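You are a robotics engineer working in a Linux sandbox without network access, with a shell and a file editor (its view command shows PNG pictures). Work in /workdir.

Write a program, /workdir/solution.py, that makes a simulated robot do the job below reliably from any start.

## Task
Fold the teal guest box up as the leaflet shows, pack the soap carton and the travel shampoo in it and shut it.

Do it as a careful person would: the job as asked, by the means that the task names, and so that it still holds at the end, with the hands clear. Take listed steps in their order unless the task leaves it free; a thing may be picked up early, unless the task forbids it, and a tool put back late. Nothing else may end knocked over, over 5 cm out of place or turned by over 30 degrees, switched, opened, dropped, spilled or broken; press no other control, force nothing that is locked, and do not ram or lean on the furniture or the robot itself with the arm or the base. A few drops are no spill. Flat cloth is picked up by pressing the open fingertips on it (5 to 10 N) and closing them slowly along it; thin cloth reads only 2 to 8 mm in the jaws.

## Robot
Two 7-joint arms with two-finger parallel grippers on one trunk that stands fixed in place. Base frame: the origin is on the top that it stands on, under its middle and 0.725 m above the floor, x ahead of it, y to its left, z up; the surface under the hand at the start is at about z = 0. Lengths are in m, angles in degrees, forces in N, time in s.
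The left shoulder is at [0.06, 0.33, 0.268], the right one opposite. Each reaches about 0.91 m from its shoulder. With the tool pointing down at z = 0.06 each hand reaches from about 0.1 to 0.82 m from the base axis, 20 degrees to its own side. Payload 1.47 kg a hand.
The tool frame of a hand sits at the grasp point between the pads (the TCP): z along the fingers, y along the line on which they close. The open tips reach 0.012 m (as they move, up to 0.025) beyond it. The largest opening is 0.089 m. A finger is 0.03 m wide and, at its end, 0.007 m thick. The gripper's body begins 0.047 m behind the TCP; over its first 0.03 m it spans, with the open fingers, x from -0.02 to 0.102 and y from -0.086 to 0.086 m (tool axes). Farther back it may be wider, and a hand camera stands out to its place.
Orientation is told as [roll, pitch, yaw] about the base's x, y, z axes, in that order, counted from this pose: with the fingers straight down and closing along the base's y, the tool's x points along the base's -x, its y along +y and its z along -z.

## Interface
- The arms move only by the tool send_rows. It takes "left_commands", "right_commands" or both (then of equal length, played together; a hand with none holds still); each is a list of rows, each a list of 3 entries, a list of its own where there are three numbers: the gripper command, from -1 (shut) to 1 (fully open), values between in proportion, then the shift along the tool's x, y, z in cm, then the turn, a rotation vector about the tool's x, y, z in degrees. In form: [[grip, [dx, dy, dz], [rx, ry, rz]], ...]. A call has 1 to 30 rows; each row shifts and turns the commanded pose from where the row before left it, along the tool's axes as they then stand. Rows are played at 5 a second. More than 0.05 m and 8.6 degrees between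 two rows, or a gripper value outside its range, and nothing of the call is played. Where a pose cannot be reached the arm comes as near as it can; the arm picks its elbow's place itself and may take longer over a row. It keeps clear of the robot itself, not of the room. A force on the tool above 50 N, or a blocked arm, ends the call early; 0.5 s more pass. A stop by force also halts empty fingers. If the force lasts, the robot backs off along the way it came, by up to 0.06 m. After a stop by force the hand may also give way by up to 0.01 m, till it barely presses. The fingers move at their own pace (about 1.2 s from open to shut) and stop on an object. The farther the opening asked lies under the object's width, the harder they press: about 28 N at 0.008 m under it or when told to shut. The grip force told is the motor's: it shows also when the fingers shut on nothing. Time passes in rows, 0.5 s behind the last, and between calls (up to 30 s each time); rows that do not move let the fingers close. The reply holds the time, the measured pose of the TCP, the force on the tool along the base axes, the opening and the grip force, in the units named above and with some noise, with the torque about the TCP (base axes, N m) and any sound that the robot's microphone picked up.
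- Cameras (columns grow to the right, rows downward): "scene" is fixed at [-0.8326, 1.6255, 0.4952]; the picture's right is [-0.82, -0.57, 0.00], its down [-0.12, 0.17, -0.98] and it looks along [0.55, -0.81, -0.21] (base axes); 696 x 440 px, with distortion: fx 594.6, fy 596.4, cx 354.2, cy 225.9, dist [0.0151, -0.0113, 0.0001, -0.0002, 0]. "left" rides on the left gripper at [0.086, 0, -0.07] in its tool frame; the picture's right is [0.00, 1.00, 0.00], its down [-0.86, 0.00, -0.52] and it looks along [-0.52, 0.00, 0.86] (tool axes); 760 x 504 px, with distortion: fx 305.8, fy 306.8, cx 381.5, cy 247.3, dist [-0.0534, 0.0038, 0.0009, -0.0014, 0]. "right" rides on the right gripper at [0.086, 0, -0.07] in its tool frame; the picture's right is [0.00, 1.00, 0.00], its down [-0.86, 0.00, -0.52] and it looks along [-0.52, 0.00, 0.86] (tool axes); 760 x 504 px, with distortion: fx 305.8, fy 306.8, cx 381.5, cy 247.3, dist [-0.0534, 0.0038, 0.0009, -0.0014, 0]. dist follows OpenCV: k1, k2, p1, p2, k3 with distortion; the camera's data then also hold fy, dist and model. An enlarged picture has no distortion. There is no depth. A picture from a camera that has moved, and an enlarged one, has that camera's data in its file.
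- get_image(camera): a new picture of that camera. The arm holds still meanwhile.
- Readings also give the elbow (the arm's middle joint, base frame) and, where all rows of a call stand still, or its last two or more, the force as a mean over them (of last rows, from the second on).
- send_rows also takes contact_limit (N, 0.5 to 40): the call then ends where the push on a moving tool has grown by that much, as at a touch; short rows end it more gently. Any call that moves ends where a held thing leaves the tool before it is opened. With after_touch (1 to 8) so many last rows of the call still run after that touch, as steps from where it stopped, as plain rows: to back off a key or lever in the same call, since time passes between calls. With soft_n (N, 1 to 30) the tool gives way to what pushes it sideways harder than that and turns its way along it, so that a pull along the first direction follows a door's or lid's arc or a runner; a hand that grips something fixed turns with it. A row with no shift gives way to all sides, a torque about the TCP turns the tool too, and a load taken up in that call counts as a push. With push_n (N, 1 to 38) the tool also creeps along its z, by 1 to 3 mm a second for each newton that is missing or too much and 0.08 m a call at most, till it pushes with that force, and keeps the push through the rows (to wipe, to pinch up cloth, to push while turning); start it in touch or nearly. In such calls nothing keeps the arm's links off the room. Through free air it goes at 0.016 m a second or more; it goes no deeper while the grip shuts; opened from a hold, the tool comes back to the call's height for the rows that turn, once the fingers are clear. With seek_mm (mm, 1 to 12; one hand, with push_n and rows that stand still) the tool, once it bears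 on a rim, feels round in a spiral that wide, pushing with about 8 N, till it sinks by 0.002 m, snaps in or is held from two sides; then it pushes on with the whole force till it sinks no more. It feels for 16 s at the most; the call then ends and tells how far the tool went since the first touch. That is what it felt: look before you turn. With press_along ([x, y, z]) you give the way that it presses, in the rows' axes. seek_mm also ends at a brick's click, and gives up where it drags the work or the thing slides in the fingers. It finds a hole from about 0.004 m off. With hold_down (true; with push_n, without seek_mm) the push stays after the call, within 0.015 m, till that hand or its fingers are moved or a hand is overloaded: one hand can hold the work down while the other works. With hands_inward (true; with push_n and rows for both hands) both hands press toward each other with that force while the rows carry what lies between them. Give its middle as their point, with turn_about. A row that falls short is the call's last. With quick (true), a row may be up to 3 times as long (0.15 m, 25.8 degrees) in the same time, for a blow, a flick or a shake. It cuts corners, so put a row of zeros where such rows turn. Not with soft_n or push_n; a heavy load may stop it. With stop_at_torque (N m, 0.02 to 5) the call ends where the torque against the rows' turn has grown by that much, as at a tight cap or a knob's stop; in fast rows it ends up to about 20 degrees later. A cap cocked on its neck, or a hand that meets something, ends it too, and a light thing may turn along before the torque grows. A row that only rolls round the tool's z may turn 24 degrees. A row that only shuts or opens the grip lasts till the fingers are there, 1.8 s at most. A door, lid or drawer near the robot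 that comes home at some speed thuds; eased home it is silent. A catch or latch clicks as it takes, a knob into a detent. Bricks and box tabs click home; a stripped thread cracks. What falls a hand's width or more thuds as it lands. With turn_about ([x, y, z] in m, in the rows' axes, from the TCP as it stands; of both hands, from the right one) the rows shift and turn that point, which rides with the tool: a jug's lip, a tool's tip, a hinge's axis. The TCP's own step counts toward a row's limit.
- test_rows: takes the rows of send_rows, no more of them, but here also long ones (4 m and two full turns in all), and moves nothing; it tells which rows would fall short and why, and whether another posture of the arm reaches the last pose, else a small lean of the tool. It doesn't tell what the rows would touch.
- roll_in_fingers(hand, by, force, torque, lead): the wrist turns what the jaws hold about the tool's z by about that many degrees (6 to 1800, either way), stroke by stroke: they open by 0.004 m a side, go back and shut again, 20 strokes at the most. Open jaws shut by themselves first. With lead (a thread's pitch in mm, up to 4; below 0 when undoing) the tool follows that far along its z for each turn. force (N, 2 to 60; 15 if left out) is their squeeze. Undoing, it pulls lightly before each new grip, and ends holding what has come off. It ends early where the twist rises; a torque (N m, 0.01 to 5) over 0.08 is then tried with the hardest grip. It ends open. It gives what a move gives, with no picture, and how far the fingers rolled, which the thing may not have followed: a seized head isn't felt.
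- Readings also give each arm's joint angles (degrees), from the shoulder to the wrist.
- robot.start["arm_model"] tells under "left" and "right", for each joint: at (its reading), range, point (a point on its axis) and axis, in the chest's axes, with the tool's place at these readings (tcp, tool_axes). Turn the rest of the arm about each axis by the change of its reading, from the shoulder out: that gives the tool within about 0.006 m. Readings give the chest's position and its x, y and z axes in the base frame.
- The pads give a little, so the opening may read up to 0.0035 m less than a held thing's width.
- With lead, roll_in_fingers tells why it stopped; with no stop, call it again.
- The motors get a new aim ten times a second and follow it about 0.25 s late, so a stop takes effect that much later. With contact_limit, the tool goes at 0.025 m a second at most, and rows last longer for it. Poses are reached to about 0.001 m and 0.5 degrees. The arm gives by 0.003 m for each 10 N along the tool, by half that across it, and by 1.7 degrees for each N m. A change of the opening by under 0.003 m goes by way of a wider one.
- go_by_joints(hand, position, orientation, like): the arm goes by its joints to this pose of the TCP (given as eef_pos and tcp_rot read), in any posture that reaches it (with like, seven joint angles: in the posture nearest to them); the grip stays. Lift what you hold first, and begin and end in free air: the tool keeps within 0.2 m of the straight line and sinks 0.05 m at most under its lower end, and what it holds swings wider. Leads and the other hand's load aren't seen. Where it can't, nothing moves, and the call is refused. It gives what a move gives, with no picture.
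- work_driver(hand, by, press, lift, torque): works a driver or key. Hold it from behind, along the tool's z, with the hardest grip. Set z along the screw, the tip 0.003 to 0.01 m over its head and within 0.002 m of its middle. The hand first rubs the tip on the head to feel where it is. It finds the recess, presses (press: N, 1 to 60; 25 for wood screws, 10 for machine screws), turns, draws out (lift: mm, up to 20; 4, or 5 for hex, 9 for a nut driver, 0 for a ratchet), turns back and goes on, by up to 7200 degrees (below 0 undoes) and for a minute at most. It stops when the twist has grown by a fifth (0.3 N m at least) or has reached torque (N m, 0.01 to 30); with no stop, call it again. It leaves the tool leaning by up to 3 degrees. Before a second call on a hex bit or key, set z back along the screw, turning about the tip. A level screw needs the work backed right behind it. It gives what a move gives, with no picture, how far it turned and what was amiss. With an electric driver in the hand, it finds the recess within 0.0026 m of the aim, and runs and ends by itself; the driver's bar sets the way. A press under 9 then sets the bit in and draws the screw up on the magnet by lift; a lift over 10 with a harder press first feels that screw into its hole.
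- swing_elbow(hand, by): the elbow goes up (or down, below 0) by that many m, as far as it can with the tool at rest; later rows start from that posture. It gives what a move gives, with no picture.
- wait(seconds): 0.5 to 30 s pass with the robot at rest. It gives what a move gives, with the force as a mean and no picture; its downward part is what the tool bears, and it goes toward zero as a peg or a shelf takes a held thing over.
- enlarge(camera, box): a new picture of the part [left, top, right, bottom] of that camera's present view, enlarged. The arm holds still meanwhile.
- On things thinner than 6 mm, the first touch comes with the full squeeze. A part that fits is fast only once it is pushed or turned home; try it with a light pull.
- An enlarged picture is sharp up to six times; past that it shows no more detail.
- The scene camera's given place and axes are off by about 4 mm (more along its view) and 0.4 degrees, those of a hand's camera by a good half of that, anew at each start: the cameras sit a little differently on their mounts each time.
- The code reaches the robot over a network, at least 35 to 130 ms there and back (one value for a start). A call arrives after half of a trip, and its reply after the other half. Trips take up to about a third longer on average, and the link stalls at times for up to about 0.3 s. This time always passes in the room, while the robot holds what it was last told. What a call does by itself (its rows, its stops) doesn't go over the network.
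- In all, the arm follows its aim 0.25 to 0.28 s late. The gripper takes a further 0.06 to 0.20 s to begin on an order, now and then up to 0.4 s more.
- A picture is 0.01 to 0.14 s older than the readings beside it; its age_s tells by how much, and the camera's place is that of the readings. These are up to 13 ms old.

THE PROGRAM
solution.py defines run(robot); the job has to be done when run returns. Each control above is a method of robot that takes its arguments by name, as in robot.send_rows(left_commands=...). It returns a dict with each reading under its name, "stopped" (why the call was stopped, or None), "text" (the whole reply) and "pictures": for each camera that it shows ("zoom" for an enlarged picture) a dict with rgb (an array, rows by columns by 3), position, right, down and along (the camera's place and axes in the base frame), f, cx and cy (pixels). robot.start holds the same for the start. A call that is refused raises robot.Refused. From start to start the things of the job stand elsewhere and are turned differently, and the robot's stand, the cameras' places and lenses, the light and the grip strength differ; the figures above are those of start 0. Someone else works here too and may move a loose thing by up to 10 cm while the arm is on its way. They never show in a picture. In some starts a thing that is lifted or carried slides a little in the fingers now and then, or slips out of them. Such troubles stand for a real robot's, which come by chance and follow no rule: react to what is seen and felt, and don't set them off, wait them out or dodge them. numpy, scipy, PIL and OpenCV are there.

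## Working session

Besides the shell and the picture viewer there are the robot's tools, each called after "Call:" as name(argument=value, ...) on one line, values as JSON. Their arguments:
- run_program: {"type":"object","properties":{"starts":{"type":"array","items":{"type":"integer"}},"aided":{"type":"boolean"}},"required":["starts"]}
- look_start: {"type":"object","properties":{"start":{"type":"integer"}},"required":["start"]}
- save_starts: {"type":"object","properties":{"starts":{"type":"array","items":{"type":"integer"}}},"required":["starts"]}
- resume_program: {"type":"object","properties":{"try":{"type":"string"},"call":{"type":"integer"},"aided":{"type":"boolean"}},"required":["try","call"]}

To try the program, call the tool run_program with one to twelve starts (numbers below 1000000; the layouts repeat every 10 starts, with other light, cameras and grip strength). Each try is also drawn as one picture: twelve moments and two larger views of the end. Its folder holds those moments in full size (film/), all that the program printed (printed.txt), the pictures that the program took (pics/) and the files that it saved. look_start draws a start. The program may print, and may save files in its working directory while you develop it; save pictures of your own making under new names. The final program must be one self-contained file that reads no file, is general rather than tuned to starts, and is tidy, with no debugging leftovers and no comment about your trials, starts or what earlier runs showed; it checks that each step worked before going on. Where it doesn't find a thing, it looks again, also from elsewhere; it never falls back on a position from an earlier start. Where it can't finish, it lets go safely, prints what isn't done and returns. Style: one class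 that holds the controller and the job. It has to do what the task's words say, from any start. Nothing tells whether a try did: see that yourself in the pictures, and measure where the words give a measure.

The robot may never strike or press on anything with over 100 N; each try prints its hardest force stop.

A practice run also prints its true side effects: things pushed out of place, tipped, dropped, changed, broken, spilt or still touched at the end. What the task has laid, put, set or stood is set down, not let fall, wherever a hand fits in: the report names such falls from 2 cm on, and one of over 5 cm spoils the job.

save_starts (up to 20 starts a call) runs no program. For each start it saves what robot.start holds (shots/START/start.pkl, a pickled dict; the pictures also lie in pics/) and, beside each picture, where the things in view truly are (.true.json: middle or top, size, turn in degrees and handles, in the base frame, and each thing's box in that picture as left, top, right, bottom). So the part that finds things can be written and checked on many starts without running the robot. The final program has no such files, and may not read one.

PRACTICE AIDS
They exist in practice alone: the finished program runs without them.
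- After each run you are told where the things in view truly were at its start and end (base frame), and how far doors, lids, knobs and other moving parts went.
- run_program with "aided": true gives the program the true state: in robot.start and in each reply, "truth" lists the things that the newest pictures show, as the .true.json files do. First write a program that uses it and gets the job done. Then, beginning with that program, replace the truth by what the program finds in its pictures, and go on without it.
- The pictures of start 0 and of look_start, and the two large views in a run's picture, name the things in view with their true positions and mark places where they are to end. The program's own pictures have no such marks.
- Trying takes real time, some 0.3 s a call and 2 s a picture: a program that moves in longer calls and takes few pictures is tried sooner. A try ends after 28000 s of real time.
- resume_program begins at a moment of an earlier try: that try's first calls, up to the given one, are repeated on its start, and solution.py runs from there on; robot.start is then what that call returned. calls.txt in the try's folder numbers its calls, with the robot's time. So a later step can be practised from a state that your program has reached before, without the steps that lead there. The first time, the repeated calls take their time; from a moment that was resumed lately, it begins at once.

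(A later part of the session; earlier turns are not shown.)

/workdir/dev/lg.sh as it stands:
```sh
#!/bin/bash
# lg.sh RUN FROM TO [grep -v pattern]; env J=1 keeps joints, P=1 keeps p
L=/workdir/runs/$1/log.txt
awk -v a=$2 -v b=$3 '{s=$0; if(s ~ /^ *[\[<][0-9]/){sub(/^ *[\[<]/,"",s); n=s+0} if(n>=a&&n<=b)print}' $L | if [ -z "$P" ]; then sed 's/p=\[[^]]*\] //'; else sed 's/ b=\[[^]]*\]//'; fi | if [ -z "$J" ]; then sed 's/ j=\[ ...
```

```bash
cd /workdir
dev/lg.sh 037_start12 273 298 '<[0-9]'; W=200 dev/lg.sh 037_start12 298 430 | grep "^ <[0-9]" | sed 's/ tilt=0//; s/[LR][BF]E=[0-9]* //g; s/[LR]\(IW\|OW\|WT\)=[0-9]* *//g; s/,0.001\]/]/'
```

```text
273 by_joints<travel<roll_side r b=[-129.2 0.1 96.7] e=[-0.1 -0.2 0.2]/0 F=[0.5,0.4,-0.1] w=88.9 
274 roll_side r b=[-117.1 -1.5 15.2] e=[1.5 -0.1 0.7]/0 F=[1.1,-1.4,1.0] w=88.9 
275 roll_side r b=[-55.6 -1.9 71.6] e=[1.8 -2.5 2.5]/1 F=[0.9,-7.3,7.6] w=88.9 
276 roll_side r b=[-74.4 0.1 67.2] e=[-0.1 -0.7 -0.4]/0 F=[-0.4,-0.4,0.2] w=46.4 
278 roll_side r b=[-72.2 -0.8 55.9] e=[0.8 0.2 -0.]/0 F=[-0.4,-0.8,-0.1] w=43.8 
280 roll_side r b=[-73.6 -0.2 43.] e=[0.2 -0.1 0.]/0 F=[-0.5,-1.6,1.2] w=38.7 
282 roll_side r b=[-80. -0.3 32.2] e=[0.3 0. 0.2]/0 F=[0.6,0.1,1.5] w=26.7 
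284 roll_side r b=[-83.5 0.8 23.7] e=[-0.8 -0.5 1.7]/0 F=[1.0,-0.1,-0.1] w=20.1 row 3 (right hand): the held thing left the tool
285 roll_side r b=[-84.6 -2.1 18.5] e=[2.2 3.6 6.5]/0 F=[-5.1,-1.7,17.9] w=16.7 
287 roll_side r b=[-87.9 -2.2 15.2] e=[2.2 0.4 3.2]/1 F=[-0.3,-4.0,10.8] w=9.5 
289 set_gap<locked<lock_trials r b=[-87.6 -0.5 12.5] e=[0.6 1.1 0.5]/0 F=[-0.4,0.2,-0.2] w=25.8 
291 set_gap<locked<lock_trials r b=[-89.6 -1.5 12.5] e=[1.5 -1. 0.5]/1 F=[0.3,-2.6,1.3] w=6.3 
293 set_gap<let_go r b=[-88.5 -0.7 12.4] e=[0.7 0.1 0.4]/0 F=[-0.2,-0.4,0.5] w=30.4 
294 let_go r b=[-87.6 0.9 72.5] e=[-0.9 1. 0.5]/0 F=[0.4,-0.4,-0.2] w=30.4 
295 set_gap<let_go l b=[89.1 -1.4 19.9] e=[1.4 -2. 7.9]/1 F=[-1.0,0.1,4.5] w=35.1 row 4 (left hand): the held thing left the tool
296 let_go l b=[90. 0.9 77.] e=[-2.2 0.4 -2.9]/0 F=[-0.2,-0.9,-0.2] w=31.0 
 <test right [0.29 -0.345 0.091] every row is in reach
 <test right [0.29 -0.345 0.011] every row is in reach
 <way soap ('right',1,0) 0.01
 <pick soap right 1 0
 <305> check_item<pick: box=[0.296,0.016] yaw=89.0 BW=84 FW=84 L=-39 
 <318> held: box=[0.296,0.016] yaw=89.0 BW=84 FW=84 L=-39 
 <323> set_down: box=[0.297,0.016] yaw=89.0 BW=84 FW=84 L=-39 
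 <331> check_item<pick: box=[0.297,0.016] yaw=89.0 BW=84 FW=84 L=-39 
 <337> held: box=[0.297,0.016] yaw=89.0 BW=84 FW=84 L=-39 
 <341> set_down: box=[0.297,0.016] yaw=89.0 BW=84 FW=84 L=-39 
 <345> check_item<pick: box=[0.297,0.016] yaw=89.0 BW=84 FW=84 L=-39 
 <354> held: box=[0.297,0.016] yaw=89.0 BW=84 FW=84 L=-39 
 <359> set_down: box=[0.297,0.016] yaw=89.0 BW=84 FW=84 L=-39 
 <359> DONE pack the soap and the shampoo
 <362> overview<crease_lid_flaps: box=[0.297,0.016] yaw=89.0 BW=84 FW=84 L=-39 
 <372> swept: box=[0.299,0.015] yaw=88.0 BW=84 FW=84 LLWg=163 L=15 TF=2
 <375> sweep_wing: box=[0.299,0.015] yaw=89.0 LLWg=85 L=15 
 <379> check_box<pinch: box=[0.299,0.015] yaw=89.0 BW=84 FW=84 LLWg=85 L=15 
 <386> swept: box=[0.301,0.017] yaw=90.0 BW=84 FW=84 LLWg=85 L=14 RLWg=162 TF=2
 <390> sweep_wing: box=[0.302,0.016] yaw=89.0 LLWg=85 L=14 RLWg=85 TF=2
 <392> tuck: box=[0.226,0.018,0.053] yaw=89.0 tilt=63 FW=84 LLWg=88 L=72 TF=35
 <399> overview<crease_lid_flaps: box=[0.26,0.019] yaw=89.0 FW=84 LLWg=85 L=16 RLWg=84 TF=10
 <399> DONE crease the lid's flaps
 <405> shut_lid: box=[0.26,0.019] yaw=89.0 BW=85 FW=84 LLWg=88 L=63 RLWg=88 TF=10
 <408> bent: box=[0.232,0.033] yaw=71.0 FW=84 LLWg=88 L=67 RLWg=88 TF=11
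 <410> entered: box=[0.229,0.041] yaw=65.0 BW=86 FW=84 LLWg=88 L=76 RLWg=88 TF=-4
 <415> pressed: box=[0.229,0.041] yaw=65.0 BW=87 FW=84 LLWg=89 L=93 RLWg=89 TF=-2
 <423> overview<shut_lid: box=[0.229,0.041] yaw=65.0 FW=84 LLWg=88 L=53 RLWg=88 TF=-2
 <423> DONE shut the lid
```

View /workdir/runs/037_start12/film.png

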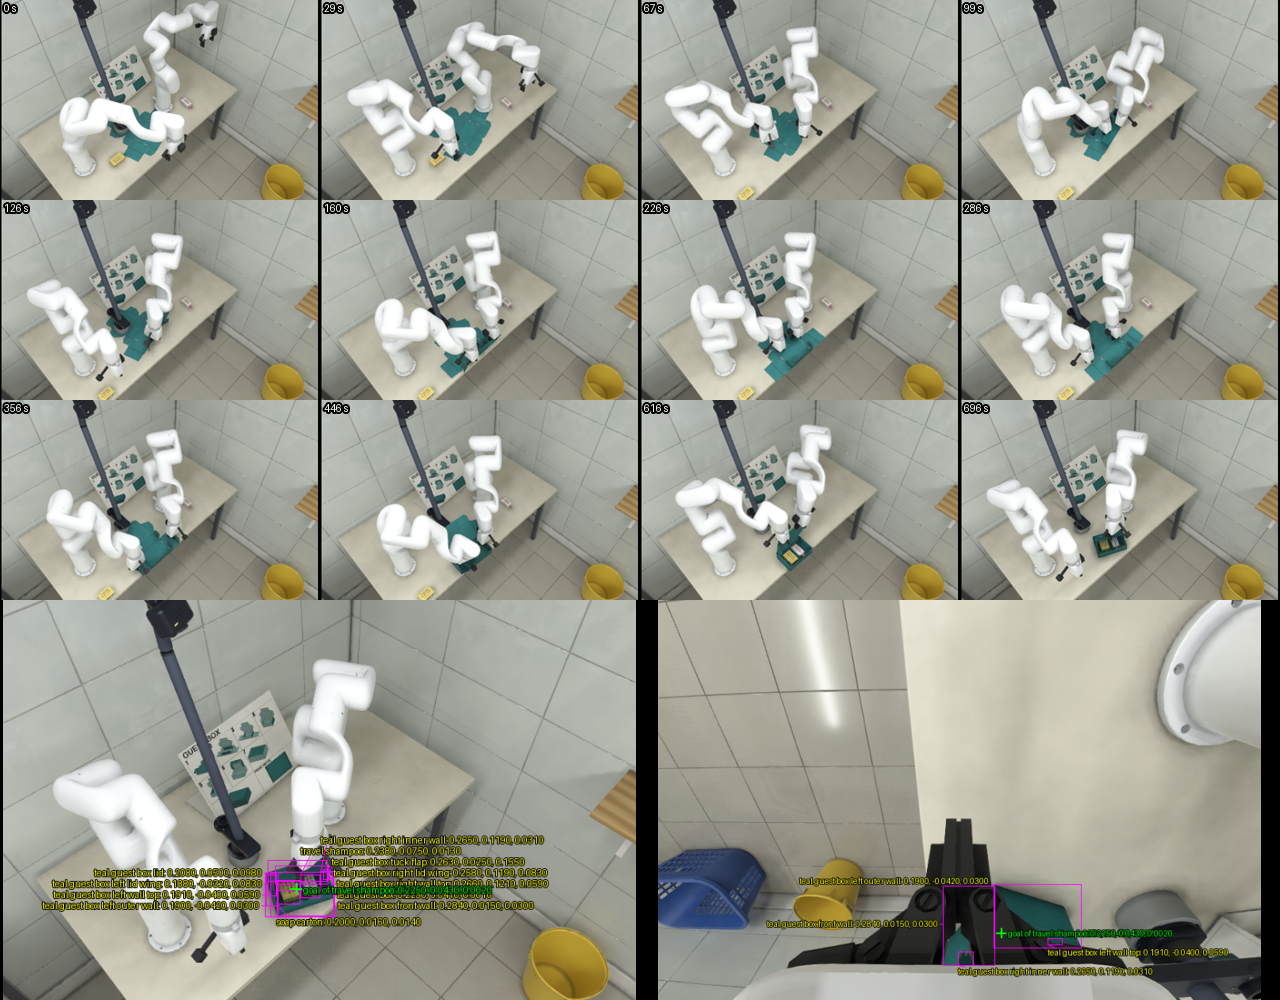

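```bash
cd /workdir/dev; wc -l src/*.py; cat src/00_head.py src/10_arms.py
```

```text
  149 src/00_head.py
  338 src/10_arms.py
   51 src/20_card.py
   36 src/30_look.py
  316 src/40_flat.py
   72 src/50_walls.py
  111 src/60_items.py
  112 src/70_lid.py
   32 src/80_job.py
   85 src/90_dbg.py
 1302 total
"""Folds the teal guest box from its flat blank, packs soap and shampoo, and shuts it.

World lengths are in metres. Places on the box are in millimetres in the box's own frame:
u to its right, v towards the lid, z up, from the middle of its floor.
"""
from collections import namedtuple

import cv2
import numpy as np
from scipy.optimize import least_squares
from scipy.spatial.transform import Rotation

HANDS = ("left", "right")
SIDE = {"left": 1, "right": -1}
OTHER = {"left": "right", "right": "left"}
X, Y, Z = np.eye(3)
OPEN = 0.089
FINGER = 0.03               # a finger's width
ROW_TIME = 0.2
FRONT_LIMIT = 0.37          # the blank stays behind this x: the leaflet or the table's edge is there
DRAG_FOLLOWS = 0.68         # the share of a dragging stroke that the blank follows
PRELOAD = 0.0025
FLAT_WORK, FRONT_WORK, BOX_WORK = 0.19, 0.26, 0.29      # x of the box's middle at three stages of the job
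# Card springs back: how far each kind of flap is creased, and the angles between which it has to rest then.
CREASES = {"front": (166, 80, 100), "front ear": (168, 80, 100), "back ear": (161, 83, 100),
           "inner": (97, 40, 70), "wing": (166, 84, 105)}
HELD = 10                   # the lid leans this far from upright while its wings are creased
AJAR = 57                   # the lid leans this far from upright while its tuck flap is bent in
ITEMS = {"soap": (0.082, 0.052, 0.024), "shampoo": (0.103, 0.042, 0.022)}
ELBOW_ROOM = 0.425          # the elbows stay this near the middle: a wall may stand beside an arm
MOST_SWING = 44             # the arm does not keep its elbow swung farther than this
HAND_OUTLINE = np.array([(x, side * y, z) for side in (1, 0, -1) for x, y, z in (
    (0.015, 0.055, 0.012), (-0.015, 0.055, 0.012), (0.02, 0.086, -0.05), (-0.02, 0.086, -0.05), (0.11, 0.025, -0.08),
    (-0.058, 0.022, -0.1), (0.03, 0.03, -0.2), (-0.03, 0.03, -0.2))])
POLE = (np.array([0.0, 0.0, 0.1]), np.array([-0.1, 0.0, 0.7]))

# A hand's state: the point midway between the fingertips, the tool's axes, and the opening.
Pose = namedtuple("Pose", "tip axes gap")


# A panel of the flat blank: what it hangs on, a point of that crease, the way out from it, its outline.
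Panel = namedtuple("Panel", "parent crease out outline")
CARD = 1.9
HALF_U, HALF_V, WALL, EAR = 90.6, 58.3, 58.3, 54.5


def draw_blank():
    def both_sides(half):
        return half + [(-u, v) for u, v in half[::-1]]

    notch = [(10.5 * np.cos(a), -117 + 10.5 * np.sin(a)) for a in (1.3, 0.8, 0.4, 0.0)]
    corner = [(58 + 20 * np.cos(a), 264 + 20 * np.sin(a)) for a in np.linspace(0, np.pi / 2, 5)]
    blank = {
        "floor": Panel(None, (0, 0), (0, 1), both_sides([(90.6, -58.3), (90.6, 58.3)])),
        "front": Panel("floor", (0, -58.3), (0, -1), both_sides(notch + [(88.5, -117), (88.5, -58.3)])),
        "back": Panel("floor", (0, 58.3), (0, 1), both_sides([(88.5, 58.3), (88.5, 116.3)])),
        "lid": Panel("back", (0, 116.3), (0, 1), both_sides([(82.5, 116.3), (82.5, 231)])),
        "tuck": Panel("lid", (0, 231), (0, 1), both_sides([(78, 231)] + corner)),
    }
    ear = [(88.5, 60.5), (138, 61), (143, 65), (143, 98.5), (118, 112.5), (88.5, 114.5)]
    wing = [(82.5, 119.5), (92, 121), (101, 126), (110, 134), (122, 151), (132, 168), (132, 209), (82.5, 227)]
    for side in (1, -1):
        for name, parent, crease, outline in (
                ("front ear", "front", (88.5, -82), [(u, -v) for u, v in ear]),
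                ("back ear", "back", (88.5, 82), ear),
                ("outer", "floor", (90.6, 0), [(90.6, -59.5), (148.9, -59.5), (148.9, 59.5), (90.6, 59.5)]),
                ("rim", ("outer", side), (148.9, 0), [(148.9, -59.5), (153.6, -56), (153.6, 56), (148.9, 59.5)]),
                ("inner", ("rim", side), (153.6, 0), [(153.6, -56), (210.5, -53), (210.5, 53), (153.6, 56)]),
                ("wing", "lid", (82.5, 185), wing)):
            blank[name, side] = Panel(parent, (side * crease[0], crease[1]), (side, 0),
                                      [(side * u, v) for u, v in outline][::side])
    return {name: Panel(p.parent, np.r_[p.crease, CARD / 2], np.r_[p.out, 0.0],
                        np.c_[p.outline, np.full(len(p.outline), CARD / 2)]) for name, p in blank.items()}


BLANK = draw_blank()


class Failed(Exception):
    """A step did not work and may be tried again."""


class GiveUp(Exception):
    """A step did not work, even when tried again."""


def turn(axis, degrees):
    axis = np.asarray(axis, float)
    return Rotation.from_rotvec(axis / np.linalg.norm(axis) * np.radians(degrees)).as_matrix()


def unit(vector):
    return np.asarray(vector, float) / np.linalg.norm(vector)


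def heading(vector):
    return np.degrees(np.arctan2(vector[1], vector[0]))


def wrap(degrees):
    return (degrees + 180.0) % 360.0 - 180.0


def cosd(degrees):
    return np.cos(np.radians(degrees))


def sind(degrees):
    return np.sin(np.radians(degrees))


def tool(camera, fingers=-Z):
    """Tool axes with the fingers pointing along `fingers` and the camera on the side `camera`."""
    z = unit(fingers)
    x = unit(camera - z * np.dot(camera, z))
    return np.column_stack([x, np.cross(z, x), z])


def finger_length(gap):
    """How far the fingertips reach beyond the TCP; they swing forward as they shut."""
    return np.sqrt(0.0546 ** 2 - (gap / 2 - 0.0089) ** 2) - 0.0293


def tcp_of(pose):
    return pose.tip - pose.axes[:, 2] * finger_length(pose.gap)


def lifted(pose, height):
    return pose._replace(tip=pose.tip + Z * height)


def drawn_back(pose, distance):
    return pose._replace(tip=pose.tip - pose.axes[:, 2] * distance)


def stand_off(normal):
    """How far (mm) the axis of shut fingers is from a card that they touch; `normal` is in the tool's x, y."""
    x, y = np.abs(normal)
    return CARD / 2 + max(15 * x + 4 * y, 6 * x + 12.5 * y)


def kind(name):
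    return name if isinstance(name, str) else name[0]


def springs_back_to(degrees):
    return 0.6 * (degrees - 12)


class Job:
    def __init__(self, robot):
        self.robot = robot
        self.reply = robot.start
        self.arm_model = robot.start["arm_model"]
        self.chest = np.array(robot.start["chest position"])
        self.aim = {hand: self.measured(hand) for hand in HANDS}
        self.room = {hand: max(ELBOW_ROOM, SIDE[hand] * self.aim[hand].tip[1]) for hand in HANDS}
        self.work_y = 0.025 * np.sign(self.room["left"] - self.room["right"])
        for hand in HANDS:
            self.room[hand] += max(0.0, self.crowding(hand, self.joints(hand))[0])
        self.centre, self.axes = None, None
        self.folds = dict.fromkeys(BLANK, 0.0)
        self.items, self.no_good = {}, []
        self.dbg_init()  #dbg

    # ------------------------------------------------------------------ readings

    def measured(self, hand, gap=None):
        gap = self.width(hand) if gap is None else gap
        axes = Rotation.from_euler("xyz", self.reply[hand + "_tcp_rot"], degrees=True).as_matrix() @ tool(-X)
        return Pose(np.array(self.reply[hand + "_eef_pos"]) + axes[:, 2] * finger_length(gap), axes, gap)

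    def width(self, hand):
        return float(np.clip(self.reply[hand + "_gripper_width"], 0.0, OPEN))

    def force(self, hand):
        return np.array(self.reply[hand + "_ft_force"])

    def joints(self, hand):
        return np.array(self.reply[hand + "_joint angles"], float)

    def resync(self, hand):
        """After a touch the commanded pose is known only roughly, till the next move by joints."""
        self.aim[hand] = self.measured(hand, self.aim[hand].gap)

    # ------------------------------------------------------------------ the arms' postures

    def shoulder(self, hand):
        return self.chest + self.arm_model[hand]["point"][0]

    def chain(self, hand, joints):
        """TCP, tool axes, and a point and the direction of each joint's axis."""
        model = self.arm_model[hand]
        own_axes = np.array(model["axis"]) / np.linalg.norm(model["axis"], axis=1)[:, None]
        steps = Rotation.from_rotvec(own_axes * np.radians(joints - np.array(model["at"]))[:, None]).as_matrix()
        frame, origin, points, axes = np.eye(3), self.chest, [], []
        for point, axis, step in zip(np.array(model["point"]), own_axes, steps):
            points.append(origin + frame @ point)
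            axes.append(frame @ axis)
            origin, frame = origin + frame @ (point - step @ point), frame @ step
        return origin + frame @ model["tcp"], frame @ np.array(model["tool_axes"]).T, np.array(points), np.array(axes)

    def crowding(self, hand, joints):
        """By how much (m) the arm reaches towards a wall, the camera pole or a joint's end."""
        tcp, _, points, axes = self.chain(hand, joints)
        room = max(self.room[hand], SIDE[hand] * tcp[1])
        across = abs(axes[3][1])
        elbow = SIDE[hand] * points[3][1] + 0.1 * across + 0.05 * np.sqrt(1.0 - min(across, 1.0) ** 2)
        upper_arm = SIDE[hand] * (0.25 * points[1][1] + 0.75 * points[2][1]) + 0.05
        limbs = np.array([points[2], points[3], (points[3] + points[4]) / 2, points[4]]) - POLE[0]
        along = unit(POLE[1] - POLE[0])
        from_pole = np.linalg.norm(limbs - np.outer(limbs @ along, along), axis=1)
        low, high = np.array(self.arm_model[hand]["range"]).T
        ends = (np.maximum(low - joints, joints - high) + 4.0) * 0.002
        behind = -0.1 - 0.8 * max(points[3][2] - 0.35, 0.0) - points[3][0]
        line = unit(points[5] - points[1])
        sideways = unit(np.cross(Z, line)) @ unit(np.cross(np.cross(line, points[3] - points[1]), line))
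        swung = 0.3 * (abs(sideways) - sind(MOST_SWING))
        folded = 0.205 - np.linalg.norm((points[6] - points[0])[:2])
        twisted = 0.0003 * (abs(joints[2]) - 90)
        return np.r_[elbow - room, upper_arm - room, behind, swung, [0.11, 0.14, 0.09, 0.09] - from_pole, folded, twisted, ends]

    def solve(self, hand, joints, pose, steps, aside=None):
        """The posture at `pose` that takes the least motion, or has the elbow `aside` m out of the arm's plane."""
        for _ in range(steps):
            tcp, frame, points, axes = self.chain(hand, joints)
            error = np.r_[tcp_of(pose) - tcp, Rotation.from_matrix(pose.axes @ frame.T).as_rotvec()]
            jacobian = np.vstack([np.cross(axes, tcp - points).T, axes.T])
            if aside is not None:
                inward = SIDE[hand] * unit(np.cross(points[5] - points[1], Z))
                error = np.r_[error, aside - inward @ (points[3] - points[1])]
                jacobian = np.vstack([jacobian, np.cross(axes, points[3] - points) @ inward * (np.arange(7) < 3)])
            step = np.degrees(jacobian.T @ np.linalg.solve(jacobian @ jacobian.T + 1e-5 * np.eye(len(error)), error))
            joints = joints + step * min(1.0, 25 / np.abs(step).max(initial=1e-9))
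        return joints

    def worst_crowding(self, hand, joints, poses):
        """The most that the arm is crowded as rows lead it through the poses."""
        worst = -1.0
        for pose in poses:
            joints = self.solve(hand, joints, pose, 2)
            worst = max(worst, self.crowding(hand, joints).max())
        missed = np.linalg.norm(self.chain(hand, joints)[0] - tcp_of(poses[-1]))
        return worst if missed < 0.003 else worst + 1.0

    def wrist_angle(self, hand, pose):
        """The camera's bearing from the arm's own plane; the wrist cannot turn through 180 degrees."""
        upright = Rotation.align_vectors([-Z], [pose.axes[:, 2]])[0].as_matrix() @ pose.axes
        return wrap(heading(upright[:, 0]) - heading(pose.tip - self.shoulder(hand)))

    def best_posture(self, hand, poses):
        """The crowding, and an elbow-up posture at the first pose swung as far as all the poses need."""
        bearing = -SIDE[hand] * heading(poses[0].tip - self.shoulder(hand))
        seed = np.array([bearing, -10.0, 0.0, 140.0, 0.0, 50.0, SIDE[hand] * self.wrist_angle(hand, poses[0])])
        upright, found = self.solve(hand, seed, poses[0], 10, 0.0), []
        for offsets in ((0.0, 0.03, 0.06, 0.09, 0.12, 0.15, 0.18), (-0.04, -0.08, -0.12)):
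            joints = upright
            for aside in offsets:
                joints = self.solve(hand, joints, poses[0], 6, aside)
                if abs(joints[2]) > 90:
                    joints = joints * [1, -1, 1, 1, 1, 1, 1] + [180, 0, 180, 0, 0, 0, 0]
                joints[::2] = wrap(joints[::2])
                found.append((self.worst_crowding(hand, joints, poses), joints))
                if found[-1][0] < -0.005:
                    return found[-1]
        return min(found, key=lambda option: option[0])

    # ------------------------------------------------------------------ moving

    @staticmethod
    def row(last, pose):
        shift = 100 * last.axes.T @ (tcp_of(pose) - tcp_of(last))
        twist = Rotation.from_matrix(last.axes.T @ pose.axes).as_rotvec(degrees=True)
        return [float(np.clip(2 * pose.gap / OPEN - 1, -1, 1)), shift.tolist(), twist.tolist()]

    def play(self, paths, **options):
        """Plays {hand: [Pose, ...]}, a row for each pose. Returns why it stopped, or None."""
        count = max(len(path) for path in paths.values())
        paths = {hand: list(path) + [path[-1]] * (count - len(path)) for hand, path in paths.items()}
        for first in range(0, count, 30):
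            commands = {}
            for hand, path in paths.items():
                poses = [self.aim[hand]] + path[first:first + 30]
                commands[hand + "_commands"] = [self.row(*pair) for pair in zip(poses, poses[1:])]
                self.aim[hand] = poses[-1]
            self.reply = self.robot.send_rows(**commands, **options)
            self.dbg_row(paths, options)  #dbg
            if self.reply["stopped"] or "push_n" in options:
                for hand in paths:
                    self.resync(hand)
            if self.reply["stopped"]:
                return self.reply["stopped"]
        return None

    @staticmethod
    def line(start, goals, speed=0.2, spin=40.0):
        """Rows along straight lines from `start` through the poses `goals`."""
        path = []
        for goal in goals:
            twist = Rotation.from_matrix(start.axes.T @ goal.axes).as_rotvec()
            angle = np.linalg.norm(twist)
            length = np.linalg.norm(goal.tip - start.tip)
            swing = length + 0.025 * angle + abs(finger_length(goal.gap) - finger_length(start.gap))
            time = max(length / speed, swing / 0.24, np.degrees(angle) / spin, abs(goal.gap - start.gap) / 0.07)
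            count = max(1, int(np.ceil(time / ROW_TIME - 1e-6)))
            for share in np.arange(1, count + 1) / count:
                path.append(Pose(start.tip + (goal.tip - start.tip) * share,
                                 start.axes @ Rotation.from_rotvec(twist * share).as_matrix(),
                                 start.gap + (goal.gap - start.gap) * share))
            start = goal
        return path

    def move(self, hand, *goals, speed=0.2, spin=40.0, **options):
        return self.play({hand: self.line(self.aim[hand], goals, speed, spin)}, **options)

    def shifted(self, hand, by):
        return self.aim[hand]._replace(tip=self.aim[hand].tip + by)

    def set_gap(self, hand, gap):
        """Opens or shuts the fingers with their tips staying at their height."""
        goal = self.aim[hand]._replace(gap=gap)
        return self.play({hand: self.line(self.aim[hand], [goal]) + [goal] * 2})

    def rise(self, hand, height):
        """Lifts the fingertips straight up to at least `height`."""
        if self.aim[hand].tip[2] < height - 0.002:
            self.move(hand, self.shifted(hand, Z * (height - self.aim[hand].tip[2])))
        self.true_up(hand)

    def true_up(self, hand):
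        """In free air: takes out what touches and rows that fell short have left of an error."""
        aim, now = self.aim[hand], self.measured(hand, self.aim[hand].gap)
        twist = Rotation.from_matrix(aim.axes.T @ now.axes).magnitude()
        if np.linalg.norm(aim.tip - now.tip) + 0.05 * twist > 0.0018:
            self.by_joints(hand, aim, self.joints(hand))

    def at_arms_length(self, hand, pose, least):
        outward = (pose.tip - self.shoulder(hand)) * [1, 1, 0]
        return pose._replace(tip=pose.tip + unit(outward) * max(0.0, least - np.linalg.norm(outward)))

    def level_path(self, hand, goal):
        """Rows to `goal` that pass round the arm's own base and turn the wrist the way it can go."""
        start, shoulder = self.aim[hand], self.shoulder(hand)
        wrist = [self.wrist_angle(hand, pose) for pose in (start, goal)]
        bearing = [heading(pose.tip - shoulder) for pose in (start, goal)]
        reach = [np.linalg.norm((pose.tip - shoulder)[:2]) for pose in (start, goal)]
        yaw = wrist[1] - wrist[0] + bearing[1] - bearing[0]
        lean = Rotation.from_matrix(start.axes.T @ turn(Z, -yaw) @ goal.axes).as_rotvec()
        stages = []
        for share in np.linspace(0, 1, 2 + int(max(abs(yaw), 3 * abs(bearing[1] - bearing[0])) / 40))[1:]:
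            axes = turn(Z, yaw * share) @ start.axes @ Rotation.from_rotvec(lean * share).as_matrix()
            stage = Pose(start.tip + (goal.tip - start.tip) * share, axes, goal.gap)
            stages.append(self.at_arms_length(hand, stage, min(0.26, *reach)))
        return self.line(start._replace(gap=goal.gap), stages)

    def by_joints(self, hand, pose, posture):
        """Goes to the pose in the posture nearest to `posture`. False if the arm finds no way."""
        orientation = Rotation.from_matrix(pose.axes @ tool(-X).T).as_euler("xyz", degrees=True)
        try:
            self.reply = self.robot.go_by_joints(hand=hand, position=tcp_of(pose).tolist(),
                                                 orientation=orientation.tolist(), like=posture.tolist())
        except self.robot.Refused:
            self.log('   <refused', hand, pose.tip, str(__import__('sys').exc_info()[1])[:200])  #dbg
            return False
        self.aim[hand] = pose
        self.dbg_row({hand: [pose]}, {"joints": posture.round()})  #dbg
        return True

    def joint_route(self, hand, across, posture):
        """Stations on or above the rows `across`, with postures, between which the arm sags and swings out least."""
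        routes, now = [], self.joints(hand)
        allowed = max(0.0, *(self.crowding(hand, joints).max() for joints in (now, posture)))
        for count, anew in ((1, False), (2, False), (2, True), (3, False), (3, True), (5, False), (5, True)):
            stations = [self.at_arms_length(hand, lifted(across[max(len(across) * k // count - 1, 0)], 0.01), 0.265)
                        for k in range(1, count)]
            postures = [self.best_posture(hand, [station])[1] if anew else
                        self.solve(hand, now + (posture - now) * (k + 1) / count, station, 6)
                        for k, station in enumerate(stations)] + [posture]
            passed = [first + share * (second - first) for first, second in zip([now] + postures, postures)
                      for share in (0.25, 0.5, 0.75, 1.0)]
            lowest = min(self.chain(hand, joints)[0][2] for joints in passed)
            sag = min(tcp_of(self.aim[hand])[2], tcp_of(across[-1])[2]) - lowest
            trouble = max(sag - 0.008, max(self.crowding(hand, joints).max() for joints in passed) - allowed - 0.006)
            routes.append((max(trouble, 0.0) + 0.001 * count, sag, list(zip(stations + across[-1:], postures))))
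            if trouble < 0.002:
                break
        self.log('   <route', hand, [round(float(route[0]), 3) for route in routes])  #dbg
        return min(routes, key=lambda route: route[0])[1:]

    def travel(self, hand, goal, height, then=()):
        """Up to `height`, across, and down to `goal`, in a posture that also suits the poses `then`."""
        self.rise(hand, height)
        above = goal._replace(tip=np.r_[goal.tip[:2], max(height, goal.tip[2])])
        across = self.level_path(hand, above)
        down = self.line(above, [goal]) if above.tip[2] > goal.tip[2] else []
        last = then[-1] if then else goal
        ahead = down + self.line(goal, [*then, last._replace(tip=np.r_[last.tip[:2], max(height, 0.1, last.tip[2])])])
        if self.worst_crowding(hand, self.joints(hand), across + ahead) < 0.002:
            stopped = self.play({hand: across + down})
        else:
            if abs(self.aim[hand].gap - goal.gap) > 0.001:
                self.play({hand: self.line(self.aim[hand], [self.aim[hand]._replace(gap=goal.gap)])})
            posture = self.best_posture(hand, [above] + ahead)[1]
            sag, route = self.joint_route(hand, across, posture)
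            if sag > 0.02 and height < 0.15:
                return self.travel(hand, goal, height + max(sag, 0.04), then)
            arrived = [self.by_joints(hand, *station) for station in route][-1]
            if not arrived:
                detour = Pose(np.array([0.29, SIDE[hand] * 0.3, max(0.2, height)]), tool(X), goal.gap)
                self.by_joints(hand, detour, self.best_posture(hand, [detour])[1])
                if not self.by_joints(hand, above, posture):
                    raise Failed(f"the {hand} arm finds no way")
            stopped = self.reply["stopped"] or (self.play({hand: down}) if down else None)
        if stopped or np.linalg.norm(self.measured(hand, goal.gap).tip - goal.tip) > 0.006:
            self.resync(hand)
            raise Failed(f"the {hand} arm did not get where it was sent")

    def reachable(self, hand, pose):
        """Asks the robot whether some posture of the arm reaches the pose."""
        text = self.robot.test_rows(**{hand + "_commands": [self.row(self.aim[hand], pose)]})["text"]
        self.log('   <test', hand, pose.tip.round(3), text[:260])  #dbg
        return "fall short" not in text or "another posture" in text

    def park(self, hand, y=0.25):
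        side = SIDE[hand]
        camera = side * Y if y < 0.3 else X
        self.travel(hand, Pose(np.array([0.29, side * y, 0.12]), tool(camera), self.aim[hand].gap), 0.1)

    def touch_down(self, hand, floor=-0.003, speed=0.015):
        """Lowers the hand gently till it touches, but no lower than `floor`. True at a touch."""
        last = self.aim[hand]
        stopped = self.move(hand, self.shifted(hand, Z * (floor - last.tip[2])), speed=speed, contact_limit=3)
        self.aim[hand] = last._replace(tip=np.r_[last.tip[:2], self.aim[hand].tip[2]])
        return bool(stopped)

    def press_against(self, hand, direction, most, force=6.0):
        """Steps along the table till an edge pushes back with `force`. False if none does within `most`."""
        gone, table = 0.0, self.measured(hand).tip[2]
        while gone < most:
            bearing, risen = max(self.force(hand)[2], 0.0), self.measured(hand).tip[2] - table
            missing = force + np.dot(self.force(hand), direction) + 0.5 * bearing
            if missing < 0 and risen < 0.0006:
                return True
            step = np.clip(missing * 0.0004, 0.0006 * (missing > 0), 0.0025)
            sink = min(risen, 0.001) if risen >= 0.0006 else -0.0003 * max(bearing - 3.5, 0.0)
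            self.play({hand: [self.shifted(hand, direction * step - Z * sink)] * 3})
            gone += max(step, 0.001)
        return missing < 2

    def raise_elbow(self, hand):
        """An arm presses steadily only with its elbow up."""
        postures = self.joints(hand), self.best_posture(hand, [self.aim[hand], lifted(self.aim[hand], 0.1)])[1]
        now, best = (self.chain(hand, joints)[2][3][2] for joints in postures)
        if best - now > 0.015:
            self.reply = self.robot.swing_elbow(hand=hand, by=float(best - now))
            self.dbg_row({hand: []}, {})  #dbg

    def hold_down(self, hand, point, axes, force=18, height=0.09):
        """Pins the card to the table with shut fingers; the push stays till the hand is moved."""
        self.travel(hand, Pose(point + Z * 0.008, axes, 0.0), height)
        self.raise_elbow(hand)
        self.touch_down(hand)
        for _ in range(3):
            if not self.play({hand: [self.aim[hand]] * 5}, push_n=force, hold_down=True):
                break

    def ease(self, hand, points):
        """How far (m) points lie inside the part of the table where an upright hand works easily."""
        points = np.asarray(points)[..., :2]
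        own, other = (np.linalg.norm(points - self.shoulder(h)[:2], axis=-1) for h in (hand, OTHER[hand]))
        nearest = 0.25 if self.room[hand] < 0.55 else 0.22
        return np.minimum.reduce([own - nearest, 0.6 - own, other - 0.22, np.linalg.norm(points, axis=-1) - 0.14,
                                  points[..., 0] - 0.11, 0.33 - points[..., 0]])

    def body_clearance(self, pose):
        """How far (m) a hand stays from the arms' bases and the camera pole."""
        outline = tcp_of(pose) + HAND_OUTLINE @ pose.axes.T
        bases = [np.linalg.norm((outline - self.shoulder(hand))[:, :2], axis=1).min() - 0.065 for hand in HANDS]
        return min(*bases, np.linalg.norm(outline[:, :2] - [0.015, 0.0], axis=1).min() - 0.05)

    def make_room(self, hand, *points):
        """Parks the other hand if it is near the way of this one to the points."""
        side, other = SIDE[hand], self.aim[OTHER[hand]].tip
        farthest = max(-side * point[1] for point in points)
        if other[0] > 0.1 and -side * other[1] < min(farthest + 0.17, 0.34):
            self.park(OTHER[hand], 0.25 if farthest < 0.08 else 0.345)
```

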